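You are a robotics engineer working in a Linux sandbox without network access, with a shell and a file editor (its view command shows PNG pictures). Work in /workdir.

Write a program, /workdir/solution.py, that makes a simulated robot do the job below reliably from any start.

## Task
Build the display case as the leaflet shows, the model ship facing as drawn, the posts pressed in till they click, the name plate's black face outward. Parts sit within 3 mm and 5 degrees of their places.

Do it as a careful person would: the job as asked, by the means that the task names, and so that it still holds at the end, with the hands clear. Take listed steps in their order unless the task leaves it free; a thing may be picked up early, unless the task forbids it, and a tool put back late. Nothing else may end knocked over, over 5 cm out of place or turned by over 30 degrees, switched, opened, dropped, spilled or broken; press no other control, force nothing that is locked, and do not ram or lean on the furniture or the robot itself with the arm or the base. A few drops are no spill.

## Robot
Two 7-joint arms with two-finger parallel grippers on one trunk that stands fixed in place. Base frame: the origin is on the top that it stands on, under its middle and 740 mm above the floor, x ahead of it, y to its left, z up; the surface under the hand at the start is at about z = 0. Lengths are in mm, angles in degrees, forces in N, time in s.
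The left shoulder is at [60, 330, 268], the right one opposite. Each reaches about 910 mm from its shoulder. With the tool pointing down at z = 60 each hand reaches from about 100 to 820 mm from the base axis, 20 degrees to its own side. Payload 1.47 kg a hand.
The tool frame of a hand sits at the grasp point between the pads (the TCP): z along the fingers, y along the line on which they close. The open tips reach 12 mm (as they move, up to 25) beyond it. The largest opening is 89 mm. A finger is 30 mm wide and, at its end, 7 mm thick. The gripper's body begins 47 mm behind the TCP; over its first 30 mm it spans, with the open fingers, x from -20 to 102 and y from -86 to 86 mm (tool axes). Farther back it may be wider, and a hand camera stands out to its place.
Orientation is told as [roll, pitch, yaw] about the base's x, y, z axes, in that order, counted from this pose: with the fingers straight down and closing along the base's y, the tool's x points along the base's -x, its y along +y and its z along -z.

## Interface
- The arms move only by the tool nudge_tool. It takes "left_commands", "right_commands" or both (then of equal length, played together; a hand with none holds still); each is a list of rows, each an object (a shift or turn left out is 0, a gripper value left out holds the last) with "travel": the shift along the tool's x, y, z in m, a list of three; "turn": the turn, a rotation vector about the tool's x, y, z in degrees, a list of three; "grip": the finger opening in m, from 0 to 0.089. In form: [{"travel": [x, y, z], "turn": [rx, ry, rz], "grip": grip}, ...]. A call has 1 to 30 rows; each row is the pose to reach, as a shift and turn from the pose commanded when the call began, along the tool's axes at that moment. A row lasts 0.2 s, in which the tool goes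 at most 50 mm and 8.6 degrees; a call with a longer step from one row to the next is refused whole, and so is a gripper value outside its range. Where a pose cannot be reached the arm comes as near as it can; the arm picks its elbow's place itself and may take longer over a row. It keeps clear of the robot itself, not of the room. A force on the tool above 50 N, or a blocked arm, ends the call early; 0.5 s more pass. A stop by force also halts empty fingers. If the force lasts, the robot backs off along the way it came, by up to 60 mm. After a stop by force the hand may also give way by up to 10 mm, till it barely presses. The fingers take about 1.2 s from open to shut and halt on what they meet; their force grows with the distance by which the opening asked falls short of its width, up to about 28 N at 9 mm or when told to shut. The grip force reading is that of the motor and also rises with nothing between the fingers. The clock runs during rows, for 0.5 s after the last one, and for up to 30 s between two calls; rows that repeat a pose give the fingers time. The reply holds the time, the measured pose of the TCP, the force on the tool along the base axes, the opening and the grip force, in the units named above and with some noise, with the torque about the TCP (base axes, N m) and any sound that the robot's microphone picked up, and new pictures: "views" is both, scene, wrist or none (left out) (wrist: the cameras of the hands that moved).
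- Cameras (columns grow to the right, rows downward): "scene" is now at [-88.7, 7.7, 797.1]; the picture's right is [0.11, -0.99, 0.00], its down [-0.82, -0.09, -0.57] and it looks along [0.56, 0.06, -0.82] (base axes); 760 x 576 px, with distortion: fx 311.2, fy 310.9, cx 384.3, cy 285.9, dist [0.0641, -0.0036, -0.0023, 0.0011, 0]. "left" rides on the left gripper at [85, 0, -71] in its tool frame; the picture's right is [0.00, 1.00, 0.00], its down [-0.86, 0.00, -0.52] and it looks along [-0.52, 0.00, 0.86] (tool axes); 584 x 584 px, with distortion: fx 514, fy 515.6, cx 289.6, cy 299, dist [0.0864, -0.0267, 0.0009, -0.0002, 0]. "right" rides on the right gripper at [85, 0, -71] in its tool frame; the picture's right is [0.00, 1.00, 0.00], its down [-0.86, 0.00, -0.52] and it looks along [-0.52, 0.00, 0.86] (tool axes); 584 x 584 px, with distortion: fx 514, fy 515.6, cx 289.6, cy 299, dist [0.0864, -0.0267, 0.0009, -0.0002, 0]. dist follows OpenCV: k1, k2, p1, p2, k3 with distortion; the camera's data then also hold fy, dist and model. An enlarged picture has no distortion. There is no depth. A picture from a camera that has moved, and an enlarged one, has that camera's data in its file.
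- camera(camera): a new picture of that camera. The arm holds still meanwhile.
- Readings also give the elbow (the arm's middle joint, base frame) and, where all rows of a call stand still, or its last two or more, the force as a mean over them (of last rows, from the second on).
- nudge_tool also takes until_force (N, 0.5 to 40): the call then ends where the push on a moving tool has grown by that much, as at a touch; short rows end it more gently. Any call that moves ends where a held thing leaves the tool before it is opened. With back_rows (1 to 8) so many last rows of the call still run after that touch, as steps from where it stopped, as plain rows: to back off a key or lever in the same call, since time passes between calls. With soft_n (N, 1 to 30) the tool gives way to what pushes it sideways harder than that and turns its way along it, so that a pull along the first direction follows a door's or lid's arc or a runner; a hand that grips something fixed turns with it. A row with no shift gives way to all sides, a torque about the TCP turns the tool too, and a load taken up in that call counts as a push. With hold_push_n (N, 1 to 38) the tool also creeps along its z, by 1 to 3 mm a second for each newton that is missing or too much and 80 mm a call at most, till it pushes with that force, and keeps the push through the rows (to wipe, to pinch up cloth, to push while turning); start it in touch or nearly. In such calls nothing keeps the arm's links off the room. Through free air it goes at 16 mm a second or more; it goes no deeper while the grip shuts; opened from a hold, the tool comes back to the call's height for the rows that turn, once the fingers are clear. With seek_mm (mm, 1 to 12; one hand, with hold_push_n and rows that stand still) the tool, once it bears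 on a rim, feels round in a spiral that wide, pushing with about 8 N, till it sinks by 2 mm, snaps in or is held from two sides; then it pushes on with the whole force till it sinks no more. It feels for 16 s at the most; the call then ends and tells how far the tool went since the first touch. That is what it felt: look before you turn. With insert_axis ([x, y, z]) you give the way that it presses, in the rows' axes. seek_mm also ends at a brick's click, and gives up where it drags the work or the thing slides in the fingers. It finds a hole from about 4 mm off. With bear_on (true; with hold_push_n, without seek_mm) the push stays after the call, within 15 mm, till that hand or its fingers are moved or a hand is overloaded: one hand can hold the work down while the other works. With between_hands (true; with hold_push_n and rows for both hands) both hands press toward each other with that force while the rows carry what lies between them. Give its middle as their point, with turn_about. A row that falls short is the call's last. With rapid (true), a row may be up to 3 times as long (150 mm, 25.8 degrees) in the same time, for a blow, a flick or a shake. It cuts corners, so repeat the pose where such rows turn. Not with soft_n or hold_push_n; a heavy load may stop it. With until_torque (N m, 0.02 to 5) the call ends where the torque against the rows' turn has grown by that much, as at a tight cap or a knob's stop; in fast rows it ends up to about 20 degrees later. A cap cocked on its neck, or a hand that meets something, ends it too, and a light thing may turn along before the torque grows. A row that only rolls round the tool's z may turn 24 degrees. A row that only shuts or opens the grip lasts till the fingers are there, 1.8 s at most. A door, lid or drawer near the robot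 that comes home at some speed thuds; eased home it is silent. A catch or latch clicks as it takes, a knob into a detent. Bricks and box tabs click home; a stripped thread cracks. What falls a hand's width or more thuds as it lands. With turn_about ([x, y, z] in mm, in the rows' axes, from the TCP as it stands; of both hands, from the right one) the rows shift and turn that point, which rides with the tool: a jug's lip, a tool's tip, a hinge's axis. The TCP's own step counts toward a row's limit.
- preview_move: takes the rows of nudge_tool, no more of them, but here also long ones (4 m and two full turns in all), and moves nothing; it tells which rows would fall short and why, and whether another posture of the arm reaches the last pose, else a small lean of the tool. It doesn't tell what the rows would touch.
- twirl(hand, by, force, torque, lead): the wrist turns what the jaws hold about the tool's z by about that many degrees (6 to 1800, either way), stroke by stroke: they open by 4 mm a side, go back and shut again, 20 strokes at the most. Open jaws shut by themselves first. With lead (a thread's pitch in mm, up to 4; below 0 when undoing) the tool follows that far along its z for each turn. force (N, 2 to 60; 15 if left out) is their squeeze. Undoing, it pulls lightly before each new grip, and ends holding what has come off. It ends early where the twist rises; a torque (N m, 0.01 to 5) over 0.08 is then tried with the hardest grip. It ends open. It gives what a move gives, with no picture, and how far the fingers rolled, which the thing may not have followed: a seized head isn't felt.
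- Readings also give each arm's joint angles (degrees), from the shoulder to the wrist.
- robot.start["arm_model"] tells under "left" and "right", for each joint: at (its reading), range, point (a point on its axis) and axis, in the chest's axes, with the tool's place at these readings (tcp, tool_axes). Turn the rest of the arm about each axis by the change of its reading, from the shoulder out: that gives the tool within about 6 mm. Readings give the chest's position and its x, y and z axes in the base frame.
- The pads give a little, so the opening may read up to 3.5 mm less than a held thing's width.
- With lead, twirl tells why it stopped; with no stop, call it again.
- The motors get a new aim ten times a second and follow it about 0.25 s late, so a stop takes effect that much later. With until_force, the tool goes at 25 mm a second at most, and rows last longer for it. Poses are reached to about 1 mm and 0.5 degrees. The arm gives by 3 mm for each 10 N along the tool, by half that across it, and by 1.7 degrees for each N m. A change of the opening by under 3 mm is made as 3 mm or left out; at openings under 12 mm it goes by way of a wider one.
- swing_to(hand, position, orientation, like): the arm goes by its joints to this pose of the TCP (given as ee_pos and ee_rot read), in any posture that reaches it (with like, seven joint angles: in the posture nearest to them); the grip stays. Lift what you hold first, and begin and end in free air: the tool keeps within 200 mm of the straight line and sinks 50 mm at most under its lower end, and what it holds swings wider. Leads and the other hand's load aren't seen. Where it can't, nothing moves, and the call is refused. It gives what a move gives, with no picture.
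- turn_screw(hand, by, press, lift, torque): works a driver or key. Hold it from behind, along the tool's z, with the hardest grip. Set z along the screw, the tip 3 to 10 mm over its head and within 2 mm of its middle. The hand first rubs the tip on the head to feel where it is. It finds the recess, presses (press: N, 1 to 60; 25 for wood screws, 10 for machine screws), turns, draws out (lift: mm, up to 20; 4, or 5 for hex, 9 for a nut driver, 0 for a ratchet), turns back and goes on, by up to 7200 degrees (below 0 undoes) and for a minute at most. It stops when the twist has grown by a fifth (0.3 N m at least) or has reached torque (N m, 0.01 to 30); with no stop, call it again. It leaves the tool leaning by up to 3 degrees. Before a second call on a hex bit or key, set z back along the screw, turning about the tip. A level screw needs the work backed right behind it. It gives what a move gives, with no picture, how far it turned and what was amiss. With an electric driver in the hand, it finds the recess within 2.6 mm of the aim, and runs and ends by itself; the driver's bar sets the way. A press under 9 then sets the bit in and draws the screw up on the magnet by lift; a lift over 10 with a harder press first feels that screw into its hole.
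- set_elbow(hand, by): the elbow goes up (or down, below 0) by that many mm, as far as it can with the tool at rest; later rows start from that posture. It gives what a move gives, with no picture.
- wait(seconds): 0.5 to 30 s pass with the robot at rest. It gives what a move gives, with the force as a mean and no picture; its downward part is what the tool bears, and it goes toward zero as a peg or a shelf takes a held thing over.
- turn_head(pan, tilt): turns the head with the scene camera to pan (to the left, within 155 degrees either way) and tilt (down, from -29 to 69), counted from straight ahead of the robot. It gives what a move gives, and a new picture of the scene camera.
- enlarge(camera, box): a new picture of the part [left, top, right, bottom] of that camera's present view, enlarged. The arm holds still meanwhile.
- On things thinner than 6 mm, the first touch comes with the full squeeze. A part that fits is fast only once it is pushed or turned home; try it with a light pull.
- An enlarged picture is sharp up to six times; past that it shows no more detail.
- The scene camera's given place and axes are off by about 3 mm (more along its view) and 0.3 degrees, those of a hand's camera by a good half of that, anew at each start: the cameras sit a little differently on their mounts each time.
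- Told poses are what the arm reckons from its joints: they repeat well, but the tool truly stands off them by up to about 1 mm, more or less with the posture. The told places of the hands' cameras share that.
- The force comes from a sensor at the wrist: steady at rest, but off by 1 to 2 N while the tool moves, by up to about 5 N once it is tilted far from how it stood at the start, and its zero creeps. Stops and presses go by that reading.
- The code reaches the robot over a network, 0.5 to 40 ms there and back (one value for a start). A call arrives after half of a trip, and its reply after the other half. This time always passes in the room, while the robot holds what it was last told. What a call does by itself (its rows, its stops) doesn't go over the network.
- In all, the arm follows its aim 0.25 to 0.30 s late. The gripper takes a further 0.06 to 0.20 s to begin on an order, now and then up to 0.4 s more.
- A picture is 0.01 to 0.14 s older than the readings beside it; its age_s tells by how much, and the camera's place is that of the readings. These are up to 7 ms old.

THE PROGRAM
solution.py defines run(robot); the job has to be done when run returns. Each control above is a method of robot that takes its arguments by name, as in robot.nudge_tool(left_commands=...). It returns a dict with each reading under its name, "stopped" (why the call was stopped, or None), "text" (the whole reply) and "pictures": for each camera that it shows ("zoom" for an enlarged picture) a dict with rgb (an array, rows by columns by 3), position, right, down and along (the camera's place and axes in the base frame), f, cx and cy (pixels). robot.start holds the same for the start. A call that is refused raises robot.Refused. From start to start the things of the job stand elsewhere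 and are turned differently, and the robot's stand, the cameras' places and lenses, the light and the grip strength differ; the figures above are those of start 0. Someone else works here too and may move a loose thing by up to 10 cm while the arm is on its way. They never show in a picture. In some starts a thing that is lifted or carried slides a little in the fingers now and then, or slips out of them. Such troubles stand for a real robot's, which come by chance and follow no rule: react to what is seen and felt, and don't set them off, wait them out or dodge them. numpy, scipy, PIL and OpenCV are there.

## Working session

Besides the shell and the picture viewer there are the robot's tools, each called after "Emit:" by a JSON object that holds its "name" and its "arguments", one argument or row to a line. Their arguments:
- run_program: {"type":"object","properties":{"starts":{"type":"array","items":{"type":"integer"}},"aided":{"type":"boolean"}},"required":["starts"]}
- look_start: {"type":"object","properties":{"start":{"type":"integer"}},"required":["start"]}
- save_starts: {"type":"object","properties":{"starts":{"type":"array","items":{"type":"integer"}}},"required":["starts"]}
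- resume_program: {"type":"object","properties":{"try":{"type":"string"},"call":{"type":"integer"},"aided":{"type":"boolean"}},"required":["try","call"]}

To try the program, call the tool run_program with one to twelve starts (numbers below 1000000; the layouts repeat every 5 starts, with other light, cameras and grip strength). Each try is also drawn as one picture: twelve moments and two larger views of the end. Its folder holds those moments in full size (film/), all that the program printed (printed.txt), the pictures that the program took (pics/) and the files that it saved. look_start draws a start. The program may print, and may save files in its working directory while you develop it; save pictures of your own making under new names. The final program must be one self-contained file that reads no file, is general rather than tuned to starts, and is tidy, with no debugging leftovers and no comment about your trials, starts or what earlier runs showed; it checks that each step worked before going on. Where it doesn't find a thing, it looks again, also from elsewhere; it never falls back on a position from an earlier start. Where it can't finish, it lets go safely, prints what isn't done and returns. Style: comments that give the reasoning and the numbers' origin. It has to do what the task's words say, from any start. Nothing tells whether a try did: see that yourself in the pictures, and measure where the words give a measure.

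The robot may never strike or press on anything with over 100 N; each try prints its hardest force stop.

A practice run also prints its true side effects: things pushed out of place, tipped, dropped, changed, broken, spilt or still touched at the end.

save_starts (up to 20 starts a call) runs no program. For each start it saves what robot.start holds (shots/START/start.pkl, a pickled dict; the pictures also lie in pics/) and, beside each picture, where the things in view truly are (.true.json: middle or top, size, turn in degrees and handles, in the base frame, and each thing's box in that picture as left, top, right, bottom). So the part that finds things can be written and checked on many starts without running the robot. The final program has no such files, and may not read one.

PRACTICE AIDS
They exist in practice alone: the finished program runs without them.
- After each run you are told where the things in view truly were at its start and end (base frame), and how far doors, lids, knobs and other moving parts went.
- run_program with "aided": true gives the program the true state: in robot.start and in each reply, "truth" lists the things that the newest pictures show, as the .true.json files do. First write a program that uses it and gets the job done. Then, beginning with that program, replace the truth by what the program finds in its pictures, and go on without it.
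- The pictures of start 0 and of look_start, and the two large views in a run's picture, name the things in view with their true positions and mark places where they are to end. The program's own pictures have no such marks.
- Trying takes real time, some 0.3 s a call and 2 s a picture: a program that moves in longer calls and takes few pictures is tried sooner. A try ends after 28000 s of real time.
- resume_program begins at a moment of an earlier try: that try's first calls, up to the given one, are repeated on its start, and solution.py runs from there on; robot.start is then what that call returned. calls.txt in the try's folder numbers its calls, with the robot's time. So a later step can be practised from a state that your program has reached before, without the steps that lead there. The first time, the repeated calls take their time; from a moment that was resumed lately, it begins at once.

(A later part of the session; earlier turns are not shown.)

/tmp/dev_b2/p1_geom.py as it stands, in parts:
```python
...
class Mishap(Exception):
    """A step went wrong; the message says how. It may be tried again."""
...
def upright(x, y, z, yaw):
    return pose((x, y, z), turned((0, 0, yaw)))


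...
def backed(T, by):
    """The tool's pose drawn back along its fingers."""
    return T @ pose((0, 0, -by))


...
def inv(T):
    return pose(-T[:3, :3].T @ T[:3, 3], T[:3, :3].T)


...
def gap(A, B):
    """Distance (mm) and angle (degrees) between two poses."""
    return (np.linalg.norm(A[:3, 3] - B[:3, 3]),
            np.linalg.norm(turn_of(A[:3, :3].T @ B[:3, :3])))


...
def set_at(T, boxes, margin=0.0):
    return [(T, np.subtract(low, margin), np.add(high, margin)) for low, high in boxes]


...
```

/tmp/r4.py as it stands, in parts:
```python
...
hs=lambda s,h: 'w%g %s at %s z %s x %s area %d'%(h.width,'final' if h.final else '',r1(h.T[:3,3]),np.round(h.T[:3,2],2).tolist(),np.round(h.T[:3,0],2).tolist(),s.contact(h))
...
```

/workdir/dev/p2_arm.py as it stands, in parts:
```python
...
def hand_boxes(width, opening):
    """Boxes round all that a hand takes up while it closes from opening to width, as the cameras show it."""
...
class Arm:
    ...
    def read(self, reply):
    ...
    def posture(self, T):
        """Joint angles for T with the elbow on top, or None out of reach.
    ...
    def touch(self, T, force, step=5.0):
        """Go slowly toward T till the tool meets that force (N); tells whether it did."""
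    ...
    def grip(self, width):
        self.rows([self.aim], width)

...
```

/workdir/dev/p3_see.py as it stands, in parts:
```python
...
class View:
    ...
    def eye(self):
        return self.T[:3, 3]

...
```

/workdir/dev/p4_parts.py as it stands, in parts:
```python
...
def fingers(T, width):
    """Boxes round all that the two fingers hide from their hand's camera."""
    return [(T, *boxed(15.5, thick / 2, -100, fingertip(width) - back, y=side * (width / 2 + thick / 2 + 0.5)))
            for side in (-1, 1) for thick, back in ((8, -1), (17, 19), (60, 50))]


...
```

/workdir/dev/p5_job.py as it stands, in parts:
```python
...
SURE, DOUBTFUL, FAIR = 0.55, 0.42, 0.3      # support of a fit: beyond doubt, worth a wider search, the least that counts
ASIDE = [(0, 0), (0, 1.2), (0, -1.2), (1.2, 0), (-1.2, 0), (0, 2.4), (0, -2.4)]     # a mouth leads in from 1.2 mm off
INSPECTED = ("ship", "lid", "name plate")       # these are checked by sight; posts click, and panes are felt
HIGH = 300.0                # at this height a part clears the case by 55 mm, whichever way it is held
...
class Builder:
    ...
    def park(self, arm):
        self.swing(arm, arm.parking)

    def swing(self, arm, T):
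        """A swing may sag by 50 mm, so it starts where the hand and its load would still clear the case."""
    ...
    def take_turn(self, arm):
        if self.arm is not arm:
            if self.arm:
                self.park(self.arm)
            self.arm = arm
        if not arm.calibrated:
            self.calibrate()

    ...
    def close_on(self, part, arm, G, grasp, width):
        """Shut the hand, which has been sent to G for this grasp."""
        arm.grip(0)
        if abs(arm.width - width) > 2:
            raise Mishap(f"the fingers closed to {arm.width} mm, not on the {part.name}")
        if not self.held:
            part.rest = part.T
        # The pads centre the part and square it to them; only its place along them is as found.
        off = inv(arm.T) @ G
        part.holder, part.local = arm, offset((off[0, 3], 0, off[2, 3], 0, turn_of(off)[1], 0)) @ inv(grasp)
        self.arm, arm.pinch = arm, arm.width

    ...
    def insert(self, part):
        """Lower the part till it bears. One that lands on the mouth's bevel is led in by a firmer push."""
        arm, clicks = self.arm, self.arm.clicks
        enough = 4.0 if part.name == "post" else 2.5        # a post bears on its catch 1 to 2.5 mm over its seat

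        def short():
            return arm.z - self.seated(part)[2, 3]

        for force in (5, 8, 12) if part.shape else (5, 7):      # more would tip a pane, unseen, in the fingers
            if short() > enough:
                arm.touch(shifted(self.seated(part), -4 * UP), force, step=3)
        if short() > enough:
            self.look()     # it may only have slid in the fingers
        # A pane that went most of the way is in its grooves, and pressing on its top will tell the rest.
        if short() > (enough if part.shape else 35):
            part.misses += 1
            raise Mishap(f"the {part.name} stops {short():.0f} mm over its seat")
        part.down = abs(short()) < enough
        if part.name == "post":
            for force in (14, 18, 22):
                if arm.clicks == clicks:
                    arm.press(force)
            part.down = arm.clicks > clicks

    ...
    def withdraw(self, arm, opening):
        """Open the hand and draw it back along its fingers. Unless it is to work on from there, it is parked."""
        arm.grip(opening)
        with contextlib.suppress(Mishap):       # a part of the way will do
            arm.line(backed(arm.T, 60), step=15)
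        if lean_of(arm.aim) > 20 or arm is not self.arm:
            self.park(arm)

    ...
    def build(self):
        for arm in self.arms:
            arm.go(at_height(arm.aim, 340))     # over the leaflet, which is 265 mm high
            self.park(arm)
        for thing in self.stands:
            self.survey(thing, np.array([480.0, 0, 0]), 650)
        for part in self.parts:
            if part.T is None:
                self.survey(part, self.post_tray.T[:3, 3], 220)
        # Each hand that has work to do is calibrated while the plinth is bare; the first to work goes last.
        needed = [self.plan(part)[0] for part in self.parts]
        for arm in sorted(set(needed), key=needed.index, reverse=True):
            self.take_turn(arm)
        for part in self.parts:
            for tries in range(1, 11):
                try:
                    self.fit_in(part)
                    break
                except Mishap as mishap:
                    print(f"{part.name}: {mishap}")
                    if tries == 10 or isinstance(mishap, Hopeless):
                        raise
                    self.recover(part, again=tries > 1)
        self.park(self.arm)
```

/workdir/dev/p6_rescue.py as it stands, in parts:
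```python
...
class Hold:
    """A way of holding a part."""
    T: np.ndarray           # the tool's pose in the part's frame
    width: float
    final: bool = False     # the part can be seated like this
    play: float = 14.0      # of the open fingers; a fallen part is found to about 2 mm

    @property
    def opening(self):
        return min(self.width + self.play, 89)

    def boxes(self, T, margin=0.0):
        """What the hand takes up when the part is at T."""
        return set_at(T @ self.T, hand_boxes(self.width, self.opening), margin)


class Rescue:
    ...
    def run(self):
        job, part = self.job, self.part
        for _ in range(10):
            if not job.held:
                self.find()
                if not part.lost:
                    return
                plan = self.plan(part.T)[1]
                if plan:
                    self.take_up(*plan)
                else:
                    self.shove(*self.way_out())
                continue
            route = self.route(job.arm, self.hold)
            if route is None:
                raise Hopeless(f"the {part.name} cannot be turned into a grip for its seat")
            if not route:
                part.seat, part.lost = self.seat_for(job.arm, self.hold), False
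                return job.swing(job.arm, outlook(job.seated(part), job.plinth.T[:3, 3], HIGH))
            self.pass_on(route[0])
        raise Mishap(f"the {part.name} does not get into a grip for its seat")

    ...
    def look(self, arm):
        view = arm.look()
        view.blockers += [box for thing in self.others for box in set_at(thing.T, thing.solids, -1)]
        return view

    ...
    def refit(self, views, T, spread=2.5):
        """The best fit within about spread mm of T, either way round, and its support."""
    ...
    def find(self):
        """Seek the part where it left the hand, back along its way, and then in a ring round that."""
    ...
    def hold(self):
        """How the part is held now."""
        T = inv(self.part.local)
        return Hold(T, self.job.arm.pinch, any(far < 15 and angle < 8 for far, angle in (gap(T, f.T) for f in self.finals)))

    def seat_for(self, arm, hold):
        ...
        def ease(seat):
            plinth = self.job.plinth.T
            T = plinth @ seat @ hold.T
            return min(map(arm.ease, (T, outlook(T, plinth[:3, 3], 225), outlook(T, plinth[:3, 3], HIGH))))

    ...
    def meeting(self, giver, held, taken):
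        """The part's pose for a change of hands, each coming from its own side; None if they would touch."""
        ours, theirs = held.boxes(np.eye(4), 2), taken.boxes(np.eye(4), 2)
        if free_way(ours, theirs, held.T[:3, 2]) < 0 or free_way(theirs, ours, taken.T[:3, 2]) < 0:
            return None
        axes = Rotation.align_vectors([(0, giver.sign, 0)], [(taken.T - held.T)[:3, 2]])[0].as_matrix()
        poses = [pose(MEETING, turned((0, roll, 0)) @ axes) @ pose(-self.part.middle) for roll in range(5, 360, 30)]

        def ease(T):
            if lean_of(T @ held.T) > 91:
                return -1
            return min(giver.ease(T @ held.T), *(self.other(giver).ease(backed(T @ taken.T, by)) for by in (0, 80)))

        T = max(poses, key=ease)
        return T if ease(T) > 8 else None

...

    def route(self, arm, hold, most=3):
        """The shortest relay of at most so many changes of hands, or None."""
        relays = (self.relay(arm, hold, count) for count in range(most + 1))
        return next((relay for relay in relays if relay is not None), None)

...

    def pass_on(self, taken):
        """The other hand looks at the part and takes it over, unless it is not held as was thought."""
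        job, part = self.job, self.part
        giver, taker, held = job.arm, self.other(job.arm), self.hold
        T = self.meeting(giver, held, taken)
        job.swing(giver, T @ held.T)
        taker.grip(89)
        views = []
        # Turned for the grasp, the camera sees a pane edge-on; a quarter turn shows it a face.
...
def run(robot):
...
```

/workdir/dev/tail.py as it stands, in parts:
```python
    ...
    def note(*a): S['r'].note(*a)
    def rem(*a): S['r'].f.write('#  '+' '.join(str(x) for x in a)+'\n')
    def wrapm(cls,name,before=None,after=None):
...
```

```bash
cd /workdir; cat dev/p4_parts.py; cat dev/x4.py; cat dev/log.py dev/tail.py; cat dev/sm dev/rs dev/lg
```

```text
# ---------------------------------------------------------------- the kit
# Sizes are in mm, measured on the kit's parts in pictures from several sides. Each thing's frame
# lies in the middle of its foot, x along its length. A shape takes the eye's place in that frame
# and gives the edges to be seen from there and the boxes of the thing that may hide them.

def chain(*points):
    return ring(points)[:-1]


def crosswise(half_y, *profile):
    """Edges along y at these (x, z)."""
    return [chain((x, -half_y, z), (x, half_y, z))[0] for x, z in profile]


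HOLES = [(-62, 49), (62, 49), (-62, -35), (62, -35)]        # in the plinth, whose front is at -y
SOCKETS = (-72, -24, 24, 72)        # along the post rack
POST_RACK = boxed(86, 12, 5, 20, y=112)
PANE_RACKS = [boxed(half, 7, 5, top, y=y) for y, half, top in
              ((85, 64.5, 21), (42, 64.5, 21), (-1, 44.5, 21), (-44, 44.5, 21), (-87, 36, 15))]


def plinth_shape(eye):
    return box_edges(*boxed(80, 67, 0, 22), eye), []


def plinth_marks(eye):
    """The slot and the holes, which tell the plinth's front from its back."""
    holes = [edge for x, y in HOLES for edge in frame_edges(x, y, 5.5, 5.5, 22)]
    return frame_edges(0, -56, 31, 2.3, 22) + holes, []


def rack_shape(racks, slots):
    return lambda eye: ([edge for rack in racks for edge in box_edges(*rack, eye)] + slots, racks)


def tray_shape(half_x, half_y, racks):
    """The rim is under 3 mm thick; with both its edges in the shape, neither is taken for the other."""
    def shape(eye):
        rim = box_edges(*boxed(half_x, half_y, 0, 9), eye, outline_only=True)
        edges, solids = racks(eye)
        return rim + frame_edges(0, 0, half_x - 2.8, half_y - 2.8, 9) + edges, solids
    return shape


def posts_in_rack(eye):
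    return [edge for x in SOCKETS for edge in box_edges(*boxed(7, 7, 20, 110, x, 112), eye, outline_only=True)], []


def ship_shape(eye):
    """The ship's nose points along x."""
    edges = crosswise(8, (-32, 48.1), (16, 48.1), (25.6, 37.5), (40.1, 30.7)) + crosswise(14, (-32, 28.9))
    edges += frame_edges(0, 0, 16, 16, 4.5) + (crosswise(14, (-32, 26)) if eye[0] < -32 else [])
    for s in (-1, 1):
        y = 8 * s
        edges += chain((-32, y, 28.9), (-32, y, 48.1), (16, y, 48.1), (25.6, y, 37.5), (40.1, y, 30.7))
        edges += chain((-15, 24 * s, 27.8), (16, y, 27.8))          # the wing
        aside = np.cross((1, 0, 0), eye - (0, 19.3 * s, 32.5))      # a round engine's outline shifts with the eye
        for by in (4 * aside / np.linalg.norm(aside), -4 * aside / np.linalg.norm(aside)):
            edges += chain(by + (-32, 19.3 * s, 32.5), by + (-20, 19.3 * s, 32.5))
    hull = [boxed(24, 8, 26, 48, x=-8), boxed(4.8, 8, 28, 37.5, x=20.8), boxed(12, 8, 27, 30.5, x=28),
            boxed(5, 2, 47, 60, x=-28)]
    wings = [boxed(8.5, 24, 26, 28, x=-23.5), boxed(5, 21, 26, 28, x=-10), boxed(6, 15, 26, 28, x=1)]
    return edges, hull + wings


def post_shape(eye):
    """A square peg, a grooved shaft, and a top of four bevelled prongs round a core."""
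    shaft = boxed(7, 7, 12, 101)
    edges = frame_edges(0, 0, 3, 3, 104) + frame_edges(0, 0, 5, 5, 0.6)
    edges += [(a, b) for a, b in box_edges(*shaft, eye, outline_only=True) if a[2] != b[2]]
    for x in (-1, 1):
        for y in (-1, 1):
            edges += chain((3 * x, 6 * y, 104), (6 * x, 6 * y, 104), (6 * x, 3 * y, 104))
            for z in (12, 101):
                edges += chain((2 * x, 7 * y, z), (7 * x, 7 * y, z)) if eye[1] * y > 7 else []
                edges += chain((7 * x, 2 * y, z), (7 * x, 7 * y, z)) if eye[0] * x > 7 else []
    return edges, [shaft, boxed(5, 5, 0, 13), boxed(6, 6, 100, 104)]


def fallen_post_shape(eye):
    """Seen from the side, the faces mirror what is round them; the grooves and the peg stand out."""
    edges, solids = post_shape(eye)
    edges += [(a, b) for a, b in box_edges(*boxed(5, 5, 0.6, 12), eye, outline_only=True) if a[2] != b[2]]
    for side in (-1, 1):
        for lip in (-1.8, 1.8):
            edges += chain((7 * side, lip, 12), (7 * side, lip, 101)) if eye[0] * side > 7 + abs(eye[1]) / 3 else []
            edges += chain((lip, 7 * side, 12), (lip, 7 * side, 101)) if eye[1] * side > 7 + abs(eye[0]) / 3 else []
    return edges, solids


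def plate_shape(eye):
    """A brass plate with bevelled edges and, on its front (-y), a black label."""
    edges = box_edges(*boxed(29.8, 1.3, 0.2, 24), eye, outline_only=True)
    label = ring([(-28.1, -1.5, 10), (28.1, -1.5, 10), (28.1, -1.5, 22), (-28.1, -1.5, 22)])
    return edges + (label if eye[1] < -1.5 else []), []


def label_shows(view, T):
    """1 if the plate's label is seen black, -1 if brass is seen in its place, 0 if that is out of sight.

    The label fills the plate's upper half. Brass has some 70 % more red than blue in the sum of both."""
    colour = view.colour(apply(T, [(x, -1.5, z) for x in range(-26, 27, 2) for z in (13, 15, 17, 19, 21)]))
    if colour is None or apply(inv(T), view.eye)[1] > -30:
        return 0
    red, _, blue = colour
    return 1 if (red - blue) / (red + blue + 10) < 0.4 else -1


def lid_shape(eye):
    """A dark skirt, seen through the clear top, and a round knob."""
    edges = box_edges(*boxed(73, 53, 0, 7), eye, outline_only=True)
    for a, b in frame_edges(0, 0, 70, 50, 0):
        z = 0 if eye @ (a + b) < (a + b) @ (a + b) / 2 else 7      # a wall's inner face shows down to its foot
        edges.append((a + z * UP, b + z * UP))
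    knob = ring([(10.8 * np.cos(t), 10.8 * np.sin(t), 29.6) for t in np.radians(np.arange(0, 360, 30))])
    return edges + knob, [boxed(9, 9, 9, 29)]


def fingers(T, width):
    """Boxes round all that the two fingers hide from their hand's camera."""
    return [(T, *boxed(15.5, thick / 2, -100, fingertip(width) - back, y=side * (width / 2 + thick / 2 + 0.5)))
            for side in (-1, 1) for thick, back in ((8, -1), (17, 19), (60, 50))]


def walls(half_x, half_y, thick, high):
    return ([boxed(half_x, thick / 2, 0, high, y=side * (half_y - thick / 2)) for side in (-1, 1)]
            + [boxed(thick / 2, half_y, 0, high, x=side * (half_x - thick / 2)) for side in (-1, 1)])


@dataclasses.dataclass(eq=False)
class Thing:
    """Something on the table."""
    name: str
    shape: object
    solids: list                # boxes round what is not clear
    top: tuple = None           # a level rectangle to find it by: half sizes, x of its middle, height
    marks: object = None        # a shape that tells its front from its back
    give: float = 0.5           # how far the height of its foot is in doubt
    holder: object = None       # the arm, tray or plinth that holds it, if any does
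    local: object = None        # its pose in the holder's frame, else in the base frame

    @property
    def T(self):
        return self.local if self.holder is None else self.holder.T @ self.local


@dataclasses.dataclass(eq=False)
class Part(Thing):
    """A part of the case."""
    grasps: list = None         # the usual tool poses in its frame
    width: float = 0.0          # its size between the fingers in these
    seats: list = None          # its equally good poses in the plinth's frame
    depth: float = 0.0          # how deep it enters a seat
    # For taking it up where it has fallen:
    body: tuple = None          # a box round its main piece
    across: tuple = ()          # the axes along which the fingers can close on that anywhere
    spares: tuple = ()          # more grasps by which it can be seated
    tilts: list = None          # how it may lie: degrees about its x and y
    outline: object = None      # its shape then, if that differs
    flips: tuple = ()           # the axes about which half a turn leaves it looking much the same
    blur: tuple = (5, 5, 5)     # degrees about its axes by which a rough find may be off

    def __post_init__(self):
        self.home = self.holder, self.local
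        self.middle = np.mean(self.body, 0)
        self.outline = self.outline or self.shape
        self.opening = min(self.width + 20, 72)
        # Carried at this height, its foot clears the posts by 35 mm (a slide may take 20 of them),
        # and the open fingers clear the lid's knob.
        self.clear = max(149 + self.grasps[0][2, 3], 195)
        self.rest = None            # the pose from which it was taken
        self.lost = False           # it is not where it was thought to be, or not held as its seat needs
        self.tried = []             # the hand's poses in which it was not caught since
        self.seat = None            # the seat that it is on its way to
        self.misses = 0             # how often it has landed on that seat's rim
        self.placed = False         # let go in that seat
        self.down = False           # felt to be all the way in

    def flipped(self, T, axis):
        """The pose T turned half round one of the part's axes, through its middle."""
        return T @ pose(self.middle, turned(180 * np.eye(3)[axis])) @ pose(-self.middle)


def make_kit():
    """The plinth, the two trays, and the parts in the leaflet's order."""
    def tray(name, half_x, half_y, racks, slots, marks=None):
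        inside = rack_shape(racks, slots)
        solids = [boxed(half_x, half_y, -20, 5), *walls(half_x, half_y, 2.8, 9), *((low - 25 * UP, high) for low, high in racks)]
        return Thing(name, tray_shape(half_x, half_y, inside), solids, (half_x, half_y, 0, 9), marks or inside)

    plinth = Thing("plinth", plinth_shape, [boxed(80, 67, -20, 22)], (80, 67, 0, 22), plinth_marks, give=0)
    post_tray = tray("post tray", 110, 140, [POST_RACK],
                     [edge for x in SOCKETS for edge in frame_edges(x, 112, 5.2, 5.2, 20)], posts_in_rack)
    pane_tray = tray("pane tray", 100, 125, PANE_RACKS,
                     [edge for low, high in PANE_RACKS for edge in frame_edges(0, low[1] + 7, high[0] - 5.8, 1.8, high[2])])

    # The closed fingers reach 25 mm past the TCP. Each grip is as deep as the part allows, so
    # that it can slide a little and still be held.
    def from_above(x, z, yaws, leans=(0,)):
        return [hand_down(x, 0, z, yaw, lean) for yaw in yaws for lean in leans]

    def post(x, hole):
        body = boxed(7, 7, 0, 104)
        return Part("post", post_shape, [body], holder=post_tray, local=pose((x, 112, 8)),
                    grasps=from_above(0, 92, (90, 270)), width=14,
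                    seats=[upright(*hole, 10, yaw) for yaw in (0, 90, 180, 270)], depth=12,
                    body=body, across=(0, 1), spares=from_above(0, 92, (0, 180)),
                    tilts=[(tilt, 0) for tilt in range(0, 91, 10)], outline=fallen_post_shape, flips=(0,), blur=(5, 5, 20))

    def pane(name, half, rack_y, x, y, yaw, clear=True):
        """The hand's camera sees a held pane only edge-on, so it has no shape and goes by its rack."""
        body = boxed(half, 1.5, 0, 90)
        return Part(name, None, [] if clear else [body], holder=pane_tray, local=pose((0, rack_y, 8)),
                    grasps=from_above(0, 78, (0, 180)), width=3,
                    seats=[upright(x, y, 22, yaw + turn) for turn in (0, 180)], depth=92,
                    body=body, across=(0, 1) if half < 42 else (1,),
                    tilts=[(tilt, 0) for tilt in range(0, 91, 10)] + [(tilt, by) for tilt in (70, 80, 90) for by in (-10, 10)],
                    outline=lambda eye: (box_edges(*body, eye, outline_only=True), []))

    # Knocked over, the ship rests on its nose or its tail, tipped by 50 degrees.
    ship = Part("ship", ship_shape, [boxed(40, 24, 24, 38), boxed(34, 8, 24, 60), boxed(16, 16, 0, 24)], (24, 8, -8, 48),
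                grasps=from_above(3, 56, (0, 180)), width=16, seats=[upright(0, 7, 16, 0)], depth=6,
                body=boxed(34, 8, 24, 48), spares=from_above(3, 56, (0, 180), (-25, 25)), tilts=[(0, 0), (0, 50), (0, -50)])
    lid = Part("lid", lid_shape, [*walls(73, 53, 5, 9), boxed(11, 11, 9, 30)], (73, 53, 0, 7),
               grasps=from_above(0, 38, (90, 270, 0, 180)), width=22,
               seats=[upright(0, 7, 107, yaw) for yaw in (0, 180)], depth=7,
               body=boxed(73, 53, 0, 10), tilts=[(0, 0), (9, 0), (0, 9)])
    # The plate is taken by its ends, with the wrist leaning 15 degrees to the black face's side (-y):
    # that keeps the gripper's body 10 mm off the lid and the fingertips 7 mm off the front pane.
    plate = Part("name plate", plate_shape, [boxed(30, 1.5, 0, 24)], holder=pane_tray, local=pose((0, -87, 8)),
                 grasps=[backed(hand_down(0, -4, 11.4, 90, 15), 21)], width=60, seats=[upright(0, -56, 14, 0)], depth=8,
                 body=boxed(30, 1.5, 0, 24), across=(0, 1, 2),
                 tilts=[(tilt, by) for tilt in (0, 30, 60, 90) for by in (-15, 0, 15)], flips=(0, 1, 2), blur=(10, 10, 10))
    parts = [ship, *map(post, SOCKETS, HOLES),
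             pane("star backdrop", 58.5, 85, 0, 49, 0, clear=False),
             pane("narrow pane", 38.5, -1, 62, 7, 90), pane("narrow pane", 38.5, -44, -62, 7, 90),
             pane("wide pane", 58.5, 42, 0, -35, 0), lid, plate]
    return plinth, post_tray, pane_tray, parts



# ---- experiment: drop parts on purpose in the course of the job
def _x4(WHICH, SD=2.5):
    pick=Builder.pick; st={}
    def p2(self,part,grasp):
        pick(self,part,grasp)
        if 'rng' not in st:
            st['rng']=np.random.default_rng(int(self.robot.start['pictures']['scene']['rgb'].sum()%99991)); st['todo']=WHICH(st['rng'])
        i=self.parts.index(part); rng=st['rng']
        if i in st['todo']:
            st['todo'].remove(i); arm=self.arm; h=rng.uniform(20,110)
            arm.go(shifted(arm.aim,np.r_[rng.normal(0,SD,2),h])); arm.grip(min(part.width+8,85)); arm.go(shifted(arm.aim,30*UP)); arm.grip(0)
            raise Mishap('dropped on purpose from %.0f'%h)
    Builder.pick=p2
    fi=Builder.fit_in
    def f2(self,part):
        try: fi(self,part)
        except Hopeless as m: print('HOPELESS',m); self.robot.note('hopeless',m); self.give_up()
    Builder.fit_in=f2


import pickle, time
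class Spy:
    """development wrapper: logs every call"""
    def __init__(s, r): s.r=r; s.start=r.start; s.Refused=r.Refused; s.n=0; s.tag=''; s.f=open('log.txt','w'); s.last=r.start
    def __getattr__(s, k):
        fn=getattr(s.r,k)
        def call(**kw):
            s.n+=1
            try: d=fn(**kw)
            except s.Refused as e:
                s.f.write('%d REFUSED %s %s %s\n'%(s.n,k,{a:np.round(b).tolist() for a,b in kw.items() if a in('like','position','orientation')},e)); s.f.flush(); raise
            s.last=d
            h=kw.get('hand') or ('left' if 'left_commands' in kw else 'right' if 'right_commands' in kw else kw.get('camera'))
            if h in('left','right'): s.h=h
            h=getattr(s,'h','left')
            o={a:b for a,b in kw.items() if not a.endswith('commands') and a not in('like','position','orientation')}
            rows=kw.get(h+'_commands')
            ex=''
            if rows: ex=' n=%d %s g=%s'%(len(rows),np.round(np.array(rows[-1]['travel'])*1000,1).tolist(),rows[-1].get('grip'))
            known=('t:','left_','right_','chest','head pan')
            extra=[l for l in d['text'].split('\n') if not l.startswith(known+("stops so far","stopped in")) and "joints allow" not in l and l!="taken" and 'times; it has' not in l]
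            if h+'_ee_pos' in d:
                s.f.write('%d t=%.1f %s %s %s%s | p=%s r=%s F=%s M=%s w=%s gf=%s q=%s %s %s\n'%(s.n,d['t'],k[:5],h[0],o or '',ex,d[h+'_ee_pos'],d[h+'_ee_rot'],d[h+'_contact_force'],d[h+'_torque'],d[h+'_grip_width'],d[h+'_grip_force'],[int(x) for x in d[h+'_joint angles']],d['stopped'] or '',extra or ''))
            else: s.f.write('%d %s %s %s\n'%(s.n,k,o,extra or ''))
            s.f.flush()
            return d
        return call
    def note(s,*a): s.tag=str(a[0]); s.f.write('# '+' '.join(str(x) for x in a)+'\n'); s.f.flush()
def save(name, pic, **kw):
    p={k:v for k,v in pic.items() if k!='rgb'}; p.update(kw)
    pickle.dump(p, open(name+'.pk','wb')); cv2.imwrite(name+'.png', pic['rgb'][:,:,::-1])
def true(d, name):
    return [upright(t['centre'][0],t['centre'][1],t['foot_top_z'][0],t['yaw']) for t in d['truth'] if t['name']==name]
def six(T): return np.round(np.r_[T[:3,3],turn_of(T)],2).tolist()

# ======== development logging, not part of the final program
def _dev():
    import functools
    S={}
    def note(*a): S['r'].note(*a)
    def rem(*a): S['r'].f.write('#  '+' '.join(str(x) for x in a)+'\n')
    def wrapm(cls,name,before=None,after=None):
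        if not hasattr(cls,name): return
        fn=getattr(cls,name)
        def w(self,*a,**k):
            if before: before(self,*a,**k)
            r=fn(self,*a,**k)
            if after: after(r,self,*a,**k)
            return r
        setattr(cls,name,w)
    B=Builder
    for n in ('pick','carry','insert','press_home','inspect','recover','survey'):
        wrapm(B,n,lambda s,p,*a,n=n,**k: note(n+' '+p.name))
    wrapm(B,'calibrate',lambda s: note('cal'),lambda r,s: rem('caled',six(inv(MOUNT)@s.arm.mount),six(s.plinth.T)))
    def looked(v,A):
        R=S['r']; save('v%03d'%R.n,list(R.last['pictures'].values())[0],T=A.T,w=A.width,cam=v.T,truth=R.last.get('truth'),tag=R.tag,
                       world={p.name+str(i):p.T for i,p in enumerate([S['b'].plinth,S['b'].post_tray,S['b'].pane_tray,*S['b'].parts])})
    wrapm(Arm,'look',None,looked)
    def scened(v,s,*a,**k): R=S['r']; save('s%03d'%R.n,list(R.last['pictures'].values())[0],truth=R.last.get('truth'),tag=R.tag)
    wrapm(B,'scene',None,scened)
    wrapm(B,'search',None,lambda r,s,t,*a: rem('SEARCH',t.name,np.round(np.array(six(r[0][0]))[[0,1,5]]).tolist(),' '.join('%.2f/%.2f'%x[1:] for x in r)))
    def settled(r,s,t,v,T,span=20):
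        if __import__('sys')._getframe(2).f_code.co_name!='search': rem('settle',t.name,np.round(np.array(six(inv(T)@r[0]))[[0,1,2,5]],1).tolist(),'%.2f'%r[1])
    wrapm(B,'settle',None,settled)
    def fb(s,p,v): S['H']=p.local; S['fits']=[]
    def fa(r,s,p,v):
        if p.shape: rem('follow',p.name,np.round(p.local[:3,3]-S['H'][:3,3],1).tolist(),np.round(turn_of(p.local@inv(S['H'])),1).tolist(),'%.2f'%S['fits'][0],'best %.2f'%max(S['fits']))
    wrapm(B,'follow',fb,fa)
    global fit
    f0=fit
    def f1(*a,**k):
        r=f0(*a,**k); S.setdefault('fits',[]).append(r[1]); import sys; c=sys._getframe(1).f_code.co_name
        if c in('still_there','pick','inspect','calibrate','refine'): rem('fit',c,np.round(six(inv(a[1])@r[0]),1).tolist(),'%.2f'%r[1])
        return r
    fit=f1
    wrapm(B,'insert',None,lambda r,s,p: rem('short %.1f'%(s.arm.z-s.seated(p)[2,3])))
    wrapm(B,'__init__',None,lambda r,s,*a: S.__setitem__('b',s))
    wrapm(B,'recover',lambda s,p,*a,**k: rem('MISHAP',__import__('sys').exc_info()[1]))
    R=Rescue; r1=lambda v: np.round(v,1).tolist()
    def where(p,T=None):
        T=p.T if T is None else T
        return 'mid %s z %s'%(r1(apply(T,p.middle)),np.round(T[:3,2],2).tolist())
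    def truth(p):
        nm={'ship':'model ship','post':'corner post','lid':'case lid'}.get(p.name,p.name); ts=[t for t in S['r'].last.get('truth') or [] if t['name']==nm]
        if not ts: return ''
        t=min(ts,key=lambda t:np.linalg.norm(t['centre']-apply(p.T,p.middle))); return 'TRUE %s tilt %s'%(t['centre'],t['tilt'])
    wrapm(R,'find',lambda s: note('find '+s.part.name),lambda r,s: rem('FOUND',s.part.name,'home' if not s.part.lost else '',where(s.part),truth(s.part)))
    wrapm(R,'search',None,lambda r,s,*a: rem('hunt',*['%.2f %s;'%(f[1],where(s.part,f[0])) for f in sorted(r,key=lambda f:-f[1])[:2]]))
    def refitted(r,s,v,T,spread=2.5):
        if spread!=2.5 or len(v)>3: rem('refit',len(v),spread,r1(six(inv(T)@r[0])),'%.2f'%r[1])
    wrapm(R,'refit',None,refitted)
    hs=lambda s,h: 'w%g %s at %s z %s x %s area %d'%(h.width,'final' if h.final else '',r1(h.T[:3,3]),np.round(h.T[:3,2],2).tolist(),np.round(h.T[:3,0],2).tolist(),s.contact(h))
    wrapm(R,'plan',None,lambda r,s,T,least=None: least is None and r[1] and rem('PLAN %.0f'%r[0],r[1][0].side,'lean %.0f'%lean_of(r[1][2][0]),hs(s,r[1][1]),'scoop' if len(r[1][2])>1 else '',len(s.route(*r[1][:2]))))
    wrapm(R,'take_up',lambda s,*a: note('take_up '+s.part.name)); wrapm(R,'shove',lambda s,*a: note('drag '+s.part.name,r1(a[2])))
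    wrapm(R,'pass_on',lambda s,h: (note('pass_on '+s.part.name),rem('TO',hs(s,h))),lambda r,s,h: rem('passed',where(s.part),truth(s.part)))
    wrapm(B,'give_up',lambda s: (rem('MISHAP',__import__('sys').exc_info()[1]),note('give_up')))
    global run
    r0=run
    def run(robot):
        S['r']=Spy(robot); t=time.process_time(); r0(S['r']); rem('cpu %.0f'%(time.process_time()-t))
_dev()
#!/usr/bin/env python3
"""summary of runs: mishaps, low supports, slides"""
import sys,re,glob
for d in sorted(sum((glob.glob('/workdir/runs/'+a+'*') for a in sys.argv[1:]),[])):
    out=[];tag='';n=0;low={}
    try: L=open(d+'/log.txt').read().split('\n')
    except FileNotFoundError: print(d,'no log'); continue
    for l in L:
        if not l.startswith('#'):
            if l: n=l.split()[0]
            continue
        if not l.startswith('#  '): tag=l[2:]; continue
        w=l.split()
        if w[1]=='MISHAP': out.append(f'  @{n} {tag}: {l[10:150]}')
        if w[1] in('settle','fit','follow') and tag!='cal':
            s=float(w[-1]); k=w[1]+' '+w[2]; low[k]=min(low.get(k,9),s)
            v=[float(x) for x in re.findall(r'\[([^]]*)\]',l)[0].split(',')]
            if w[1]=='follow' and max(map(abs,v))>1.5: out.append(f'  @{n} slide {l[10:]}')
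            if w[1]=='fit' and w[2]=='inspect' and max(map(abs,v))>1.2: out.append(f'  @{n} {tag} {l[7:]}')
        if w[1]=='short' and (float(w[2])>3 or float(w[2])<-2): out.append(f'  @{n} {tag} short {w[2]}')
    print(d.split('/')[-1],n,'calls; low:',' '.join(f'{k}={v:.2f}' for k,v in low.items() if v<.55)); print('\n'.join(out[:14]))
#!/bin/bash
for r in "$@"; do for d in /workdir/runs/$r*; do echo == ${d##*/}; /workdir/dev/lg $d '^# (pass|drag|hopel)|MISHAP|FOUND|PLAN|REFUSED' 400 | sed -E 's/^#  ?//; s/ z \[[^]]*\] x \[[^]]*\]//; s/^pass_on.*/>/; s/MISHAP dropped on purpose from/DROP/' | cut -c1-${W:-200} | awk '/^>$/{printf " >";next}{printf "\n%s",$0}'; echo; grep -m1 -o 'hardest press.*' $d/log.txt; done; done
#!/bin/bash
# compact log: dev/lg RUN 'regex'
sed -E 's/ t=[0-9.]+//; s/ q=\[[^]]*\]//; s/stopped in row [0-9]+ \([a-z]+ hand\): the force on the tool changed by as much as was asked; the commanded pose now lies on the row.s line, as far along as the tool got/TOUCH/; s/, /,/g; s/ g=None//; s/nudge //; s/np.float64//g' $1/log.txt | grep -E "${2:-.}" | cut -c1-${3:-260}
```

```bash
cd /workdir; cp -r dev /tmp/dev_b3; python3 - <<'E'
import re
p='dev/p6_rescue.py'; s=open(p).read()
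def rep(a,b):
    global s
    assert s.count(a)==1,(s.count(a),a); s=s.replace(a,b)
rep("""    play: float = 14.0      # of the open fingers; a fallen part is found to about 2 mm
""","""    play: float = 14.0      # of the open fingers; a fallen part is found to about 2 mm
    slack: float = 2.0      # by so much a hold that is only planned may turn out otherwise
""")
rep("""        job, part = self.job, self.part
        for _ in range(10):
            if not job.held:
                self.find()
""","""        job, part = self.job, self.part
        if job.held:
            self.verify()
        for _ in range(12):
            if not job.held:
                self.find()
""")
rep("route = self.route(job.arm, self.hold)\n","route = self.route(job.arm, self.hold, 5)\n")
rep("""        return Hold(T, self.job.arm.pinch, any(far < 15 and angle < 8 for far, angle in (gap(T, f.T) for f in self.finals)))
""","""        final = any(far < 15 and angle < 8 for far, angle in (gap(T, hold.T) for hold in self.finals))
        return Hold(T, self.job.arm.pinch, final, slack=0.5)
""")
rep("ours, theirs = held.boxes(np.eye(4), 2), taken.boxes(np.eye(4), 2)","ours, theirs = held.boxes(np.eye(4), held.slack), taken.boxes(np.eye(4), taken.slack)")
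rep("return T if ease(T) > 8 else None","return T if ease(T) > 4 + 2 * held.slack else None")
rep("def route(self, arm, hold, most=3):","def route(self, arm, hold, most):")
a=s.index("    def pass_on(self, taken):"); b=s.index("def run(robot):")
s=s[:a]+'''    def examine(self, taken):
        """Hold the part out; the other hand looks at it from where it would take over by this hold."""
        job, part = self.job, self.part
        giver, taker, held = job.arm, self.other(job.arm), self.hold
        T = self.meeting(giver, held, taken)
        job.swing(giver, T @ held.T)
        taker.grip(89)
        views = []
        # Turned for the grasp, the camera sees a pane edge-on; a quarter turn shows it a face.
        hands = [backed(T @ taken.T, 80) @ upright(0, 0, 0, roll) for roll in (-90, 0, 90)]
        for hand in sorted((H for H in hands if taker.ease(H) > 3), key=lambda H: taker.posture(H)[6]):
            job.swing(taker, hand)
            views.append(self.look(taker))
            views[-1].blockers += set_at(giver.T, hand_boxes(held.width, held.width))
        T, support = max((self.refit(views, part.T, spread) for spread in (1.5, 6)), key=lambda f: f[1])
        if support > DOUBTFUL:
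            part.local = inv(giver.T) @ T

    def verify(self):
        """Let the other hand see how the part sits in this one."""
        job, arm, other = self.job, self.job.arm, self.other(self.job.arm)
        if not other.calibrated:
            try:
                job.take_turn(other)
            finally:
                job.take_turn(arm)
        taken = next((hold for hold in self.square if self.meeting(arm, self.hold, hold) is not None), None)
        if taken:
            try:
                self.examine(taken)
            finally:
                job.park(other)

    def pass_on(self, taken):
        """The other hand takes the part over, unless it sees that it is not held as was thought."""
        job, part = self.job, self.part
        giver, taker, held = job.arm, self.other(job.arm), self.hold
        try:
            self.examine(taken)
            if self.meeting(giver, self.hold, taken) is None or gap(held.T, self.hold.T)[1] > 20:
                return job.park(taker)
            G = part.T @ taken.T
            taker.grip(taken.opening)
            job.swing(taker, backed(G, 80))
            if taker.touch(G, 6) and gap(taker.T, G)[0] > 3:
                raise Mishap(f"the {taker.side} hand met something on the way to the {part.name}")
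            job.close_on(part, taker, G, taken.T, taken.width)
        except Mishap:
            job.withdraw(taker, taken.opening)
            raise
        job.withdraw(giver, held.opening)


'''+s[b:]
open(p,'w').write(s)
p='dev/p5_job.py'; s=open(p).read()
rep("""ASIDE = [(0, 0), (0, 1.2), (0, -1.2), (1.2, 0), (-1.2, 0), (0, 2.4), (0, -2.4)]     # a mouth leads in from 1.2 mm off
""","""ASIDE = 1.2 * np.array([(0, 0), (0, 1), (0, -1), (1, 0), (-1, 0), (0, 2), (0, -2), (2, 0), (-2, 0)])    # a mouth leads in by 1.2 mm
""")
rep("""            part.misses += 1
            raise Mishap(f"the {part.name} stops {short():.0f} mm over its seat")
""","""            over = short()
            part.misses += 1
            # A pane that stops elsewhere than on the posts' tops, or there again and again, has shifted in the fingers.
            part.lost = part.shape is None and (abs(over - 91) > 2.5 or part.misses % 3 == 0)
            raise Mishap(f"the {part.name} stops {over:.0f} mm over its seat")
""")
rep("for tries in range(1, 11):","for tries in range(1, 15):")
rep("if tries == 10 or","if tries == 14 or")
open(p,'w').write(s)
p='dev/tail.py'; s=open(p).read()
rep("len(s.route(*r[1][:2]))","len(s.route(*r[1][:2],3))")
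rep("    wrapm(B,'give_up'","    wrapm(R,'verify',lambda s: note('verify '+s.part.name),lambda r,s: rem('VERIFIED',hs(s,s.hold)))\n    wrapm(B,'give_up'")
open(p,'w').write(s)
E
dev/mk; grep -n "stops 9\|stops 8" runs/*/log.txt | cut -c1-140 | tail -30
```

```text
runs/015_start19/log.txt:474:#  MISHAP the lid stops 8 mm over its seat
runs/016_start27/log.txt:363:#  MISHAP the narrow pane stops 91 mm over its seat
runs/016_start27/log.txt:384:#  MISHAP the narrow pane stops 90 mm over its seat
runs/016_start27/log.txt:403:#  MISHAP the narrow pane stops 90 mm over its seat
runs/022_start1/log.txt:609:#  MISHAP the narrow pane stops 91 mm over its seat
runs/022_start1/log.txt:630:#  MISHAP the narrow pane stops 91 mm over its seat
runs/025_start1/log.txt:431:#  MISHAP the narrow pane stops 90 mm over its seat
runs/025_start1/log.txt:599:#  MISHAP the narrow pane stops 91 mm over its seat
runs/025_start1/log.txt:620:#  MISHAP the narrow pane stops 91 mm over its seat
runs/025_start1/log.txt:642:#  MISHAP the narrow pane stops 91 mm over its seat
runs/025_start4/log.txt:398:#  MISHAP the star backdrop stops 95 mm over its seat
runs/025_start4/log.txt:419:#  MISHAP the star backdrop stops 90 mm over its seat
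runs/025_start4/log.txt:440:#  MISHAP the star backdrop stops 85 mm over its seat
runs/025_start4/log.txt:461:#  MISHAP the star backdrop stops 82 mm over its seat
runs/025_start4/log.txt:482:#  MISHAP the star backdrop stops 80 mm over its seat
```

```bash
cd /workdir; python3 - <<'E'
p='dev/p6_rescue.py'; s=open(p).read()
def rep(a,b):
    global s
    assert s.count(a)==1,(s.count(a),a); s=s.replace(a,b)
rep('''        job, arm, other = self.job, self.job.arm, self.other(self.job.arm)
        if not other.calibrated:''','''        job, part = self.job, self.part
        arm, other, before = job.arm, self.other(job.arm), part.local
        if not other.calibrated:''')
rep('''            finally:
                job.park(other)
''','''            finally:
                job.park(other)
        if max(gap(before, part.local)) < 1.5:      # the two arms agree no better than that
            part.local = before
        else:
            part.misses = 0
''')
open(p,'w').write(s)
p='dev/p5_job.py'; s=open(p).read()
rep("self.arm, arm.pinch = arm, arm.width","self.arm, arm.pinch, part.misses = arm, arm.width, 0")
open(p,'w').write(s)
E
dev/mk
```

```text
(no output)
```

Emit:
{"name": "run_program", "arguments": {
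  "starts": [25,26,34,13],
  "aided": true
}}

```text
start 25: the program ran to its end; ended at 1182 s after 548 calls; force stops 0; side effects: none; picture: runs/026_start25/film.png
truly, at the start (base frame, mm): plinth middle [438.0, 8.0, 11.0], turned 95.0 degrees; star backdrop middle [359.0, -219.0, 53.0], turned 93.0 degrees; wide pane middle [402.0, -216.0, 53.0], turned 93.0 degrees; narrow pane middle [445.0, -214.0, 53.0], turned 93.0 degrees; narrow pane middle [488.0, -212.0, 53.0], turned 93.0 degrees; name plate middle [531.0, -210.0, 20.0], turned 93.0 degrees; model ship middle [546.0, 260.0, 35.0], turned 87.0 degrees; case lid middle [438.0, 265.0, 20.0], turned 87.0 degrees; corner post middle [338.0, 199.0, 60.0], turned 87.0 degrees; corner post middle [340.0, 247.0, 60.0], turned 87.0 degrees; corner post middle [343.0, 295.0, 60.0], turned 87.0 degrees; corner post middle [346.0, 343.0, 60.0], turned 87.0 degrees; pane tray middle [444.0, -214.0, 11.0], turned 93.0 degrees; display case leaflet middle [188.0, 60.0, 133.0], turned 90.0 degrees; post tray middle [454.0, 264.0, 10.0], turned 87.0 degrees
truly, at the end (base frame, mm): plinth middle [439.0, 8.0, 11.0], turned 95.0 degrees; star backdrop middle [390.0, 4.0, 67.0], turned 95.0 degrees; wide pane middle [474.0, 11.0, 67.0], turned 95.0 degrees; narrow pane middle [427.0, 70.0, 67.0], turned 5.0 degrees; narrow pane middle [437.0, -54.0, 67.0], turned 5.0 degrees; name plate middle [494.0, 13.0, 26.0], turned -85.0 degrees; model ship middle [432.0, 9.0, 46.0], turned 95.0 degrees; case lid middle [432.0, 7.0, 122.0], turned 95.0 degrees; corner post middle [395.0, -58.0, 62.0], turned 5.0 degrees; corner post middle [385.0, 66.0, 62.0], turned 95.0 degrees; corner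 post middle [479.0, -51.0, 62.0], turned 5.0 degrees; corner post middle [468.0, 73.0, 62.0], turned 95.0 degrees; post tray middle [454.0, 264.0, 10.0], turned 87.0 degrees; pane tray middle [455.0, -217.0, 11.0], turned 95.0 degrees
name plate: stopped in row 6 (right hand): the held thing left the tool; the commanded pose is now the measured one

start 26: the program ran to its end; ended at 598 s after 392 calls; force stops 0; side effects: none; picture: runs/026_start26/film.png
truly, at the start (base frame, mm): plinth middle [480.0, 190.0, 11.0], turned 42.0 degrees; star backdrop middle [194.0, 50.0, 53.0], turned 56.0 degrees; wide pane middle [230.0, 26.0, 53.0], turned 56.0 degrees; narrow pane middle [265.0, 2.0, 53.0], turned 56.0 degrees; narrow pane middle [301.0, -22.0, 53.0], turned 56.0 degrees; name plate middle [337.0, -46.0, 20.0], turned 56.0 degrees; model ship middle [699.0, 301.0, 35.0], turned 48.0 degrees; case lid middle [619.0, 373.0, 20.0], turned 48.0 degrees; corner post middle [499.0, 384.0, 60.0], turned 48.0 degrees; corner post middle [531.0, 420.0, 60.0], turned 48.0 degrees; corner post middle [564.0, 456.0, 60.0], turned 48.0 degrees; corner post middle [596.0, 491.0, 60.0], turned 48.0 degrees; display case leaflet middle [322.0, 489.0, 133.0], turned 55.0 degrees; post tray middle [631.0, 362.0, 10.0], turned 48.0 degrees; pane tray middle [265.0, 2.0, 11.0], turned 56.0 degrees
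truly, at the end (base frame, mm): plinth middle [480.0, 189.0, 11.0], turned 42.0 degrees; star backdrop middle [448.0, 225.0, 67.0], turned -138.0 degrees; wide pane middle [504.0, 164.0, 67.0], turned -138.0 degrees; narrow pane middle [522.0, 236.0, 67.0], turned 132.0 degrees; narrow pane middle [430.0, 152.0, 67.0], turned 132.0 degrees; name plate middle [518.0, 148.0, 26.0], turned 43.0 degrees; model ship middle [476.0, 195.0, 46.0], turned 42.0 degrees; case lid middle [476.0, 194.0, 122.0], turned 42.0 degrees; corner post middle [402.0, 184.0, 62.0], turned 42.0 degrees; corner post middle [493.0, 267.0, 62.0], turned 42.0 degrees; corner post middle [458.0, 122.0, 62.0], turned 42.0 degrees; corner post middle [550.0, 205.0, 62.0], turned 42.0 degrees; display case leaflet middle [322.0, 489.0, 133.0], turned 55.0 degrees; post tray middle [631.0, 362.0, 10.0], turned 48.0 degrees
narrow pane: stopped in row 5 (left hand): the held thing left the tool; the commanded pose is now the measured one

start 34: the program ran to its end; ended at 543 s after 377 calls; force stops 0; side effects: none; picture: runs/026_start34/film.png
truly, at the start (base frame, mm): plinth middle [395.0, -6.0, 11.0], turned 93.0 degrees; star backdrop middle [359.0, -216.0, 53.0], turned 86.0 degrees; wide pane middle [401.0, -219.0, 53.0], turned 86.0 degrees; narrow pane middle [444.0, -222.0, 53.0], turned 86.0 degrees; narrow pane middle [487.0, -225.0, 53.0], turned 86.0 degrees; name plate middle [530.0, -228.0, 20.0], turned 86.0 degrees; model ship middle [520.0, 249.0, 35.0], turned 85.0 degrees; case lid middle [412.0, 257.0, 20.0], turned 85.0 degrees; corner post middle [311.0, 193.0, 60.0], turned 85.0 degrees; corner post middle [315.0, 241.0, 60.0], turned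 85.0 degrees; corner post middle [319.0, 289.0, 60.0], turned 85.0 degrees; corner post middle [322.0, 337.0, 60.0], turned 85.0 degrees; post tray middle [428.0, 256.0, 10.0], turned 85.0 degrees; pane tray middle [443.0, -222.0, 11.0], turned 86.0 degrees; display case leaflet middle [164.0, -40.0, 133.0], turned 90.0 degrees
truly, at the end (base frame, mm): plinth middle [395.0, -7.0, 11.0], turned 93.0 degrees; star backdrop middle [347.0, -10.0, 67.0], turned 93.0 degrees; wide pane middle [430.0, -5.0, 67.0], turned 94.0 degrees; narrow pane middle [384.0, 55.0, 67.0], turned 4.0 degrees; narrow pane middle [392.0, -69.0, 67.0], turned 3.0 degrees; name plate middle [451.0, -3.0, 26.0], turned 93.0 degrees; model ship middle [389.0, -6.0, 46.0], turned 93.0 degrees; case lid middle [389.0, -7.0, 122.0], turned 94.0 degrees; corner post middle [350.0, -71.0, 62.0], turned 3.0 degrees; corner post middle [343.0, 52.0, 62.0], turned 4.0 degrees; corner post middle [434.0, -66.0, 62.0], turned 3.0 degrees; corner post middle [427.0, 57.0, 62.0], turned 93.0 degrees; post tray middle [428.0, 256.0, 10.0], turned 85.0 degrees; pane tray middle [443.0, -222.0, 11.0], turned 86.0 degrees

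start 13: the program ran to its end; ended at 643 s after 417 calls; force stops 0; side effects: none; picture: runs/026_start13/film.png
truly, at the start (base frame, mm): plinth middle [408.0, 36.0, 11.0], turned 96.0 degrees; star backdrop middle [361.0, -203.0, 53.0], turned 88.0 degrees; wide pane middle [404.0, -205.0, 53.0], turned 88.0 degrees; narrow pane middle [447.0, -207.0, 53.0], turned 88.0 degrees; narrow pane middle [490.0, -209.0, 53.0], turned 88.0 degrees; name plate middle [533.0, -210.0, 20.0], turned 88.0 degrees; model ship middle [546.0, 263.0, 35.0], turned 89.0 degrees; case lid middle [438.0, 263.0, 20.0], turned 89.0 degrees; corner post middle [341.0, 192.0, 60.0], turned 89.0 degrees; corner post middle [341.0, 240.0, 60.0], turned 89.0 degrees; corner post middle [342.0, 288.0, 60.0], turned 89.0 degrees; corner post middle [342.0, 336.0, 60.0], turned 89.0 degrees; pane tray middle [446.0, -207.0, 11.0], turned 88.0 degrees; display case leaflet middle [178.0, 38.0, 133.0], turned 95.0 degrees; post tray middle [454.0, 263.0, 10.0], turned 89.0 degrees
truly, at the end (base frame, mm): plinth middle [409.0, 37.0, 11.0], turned 97.0 degrees; star backdrop middle [360.0, 31.0, 67.0], turned 97.0 degrees; wide pane middle [444.0, 41.0, 67.0], turned 97.0 degrees; narrow pane middle [395.0, 97.0, 67.0], turned 7.0 degrees; narrow pane middle [409.0, -26.0, 67.0], turned 7.0 degrees; name plate middle [464.0, 43.0, 26.0], turned 97.0 degrees; model ship middle [402.0, 37.0, 46.0], turned 97.0 degrees; case lid middle [402.0, 36.0, 122.0], turned 97.0 degrees; corner post middle [368.0, -31.0, 62.0], turned 7.0 degrees; corner post middle [353.0, 92.0, 62.0], turned 7.0 degrees; corner post middle [451.0, -21.0, 62.0], turned 7.0 degrees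; corner post middle [436.0, 102.0, 62.0], turned 97.0 degrees; post tray middle [453.0, 263.0, 10.0], turned 89.0 degrees; pane tray middle [446.0, -207.0, 11.0], turned 88.0 degrees
ship: stopped in row 1 (left hand): the held thing left the tool; the commanded pose is now the measured one
```

```bash
cd /workdir; dev/rs 026; dev/sm 026
```

```text
== 026_start13

MISHAP stopped in row 1 (left hand): the held thing left the tool; the commanded pose is now the measured one
FOUND ship  mid [401.5,36.6,51.8] z [-0.0,0.0,1.0] TRUE [401.0,37.0,46.0] tilt 0
PLAN 18 left lean 0 w16 final at [3.0,0.0,56.0] area 442  0
== 026_start25

MISHAP stopped in row 6 (right hand): the held thing left the tool; the commanded pose is now the measured one
FOUND name plate  mid [540.5,-294.5,8.1] z [-0.05,1.0,0.0] TRUE [531.0,-210.0,20.0] tilt 0
drag name plate [29.0,1.5,-0.0]
FOUND name plate  mid [540.6,-208.0,20.2] z [0.06,0.02,1.0] TRUE [541.0,-208.0,20.0] tilt 0
PLAN 26 right lean 11 w60 final at [-0.0,-9.4,31.7] area 35  0
== 026_start26

MISHAP stopped in row 5 (left hand): the held thing left the tool; the commanded pose is now the measured one
FOUND narrow pane home mid [265.5,2.7,53.2] z [0.0,0.0,1.0] TRUE [265.0,2.0,53.0] tilt 0
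== 026_start34

026_start13 417 calls; low: follow ship=0.41 fit still_there=0.50
  @79 carry ship: stopped in row 1 (left hand): the held thing left the tool; the commanded pose is now the measured one
  @144 slide post [0.7, 0.1, 2.2] [0.1, 0.1, -0.0] 0.39 best 0.70
026_start25 548 calls; low: fit still_there=0.14 fit inspect=0.42 settle name=0.41 follow name=0.47
  @106 insert post short -5.8
  @137 insert post short -12.0
  @167 insert post short -2.2
  @198 insert post short -9.4
  @258 insert narrow pane short 6.4
  @320 insert wide pane short 5.4
  @372 pick name plate: stopped in row 6 (right hand): the held thing left the tool; the commanded pose is now the measured one
  @535 slide name plate [-1.8, 0.2, 0.6] [-0.2, -3.5, 0.1] 0.28 best 0.47
  @539 slide name plate [2.0, 0.1, -1.9] [-0.1, 7.1, 0.0] 0.45 best 0.48
026_start26 392 calls; low: fit still_there=0.36
  @217 insert star backdrop short 12.2
  @239 carry narrow pane: stopped in row 5 (left hand): the held thing left the tool; the commanded pose is now the measured one
026_start34 377 calls; low: fit still_there=0.30
  @68 slide ship [0.3, -0.1, 1.6] [0.1, 1.3, -0.0] 0.45 best 0.56
  @105 insert post short -3.0
  @135 insert post short -3.4
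  @165 insert post short -4.1
  @195 insert post short -3.7
  @281 insert narrow pane short 6.3
```

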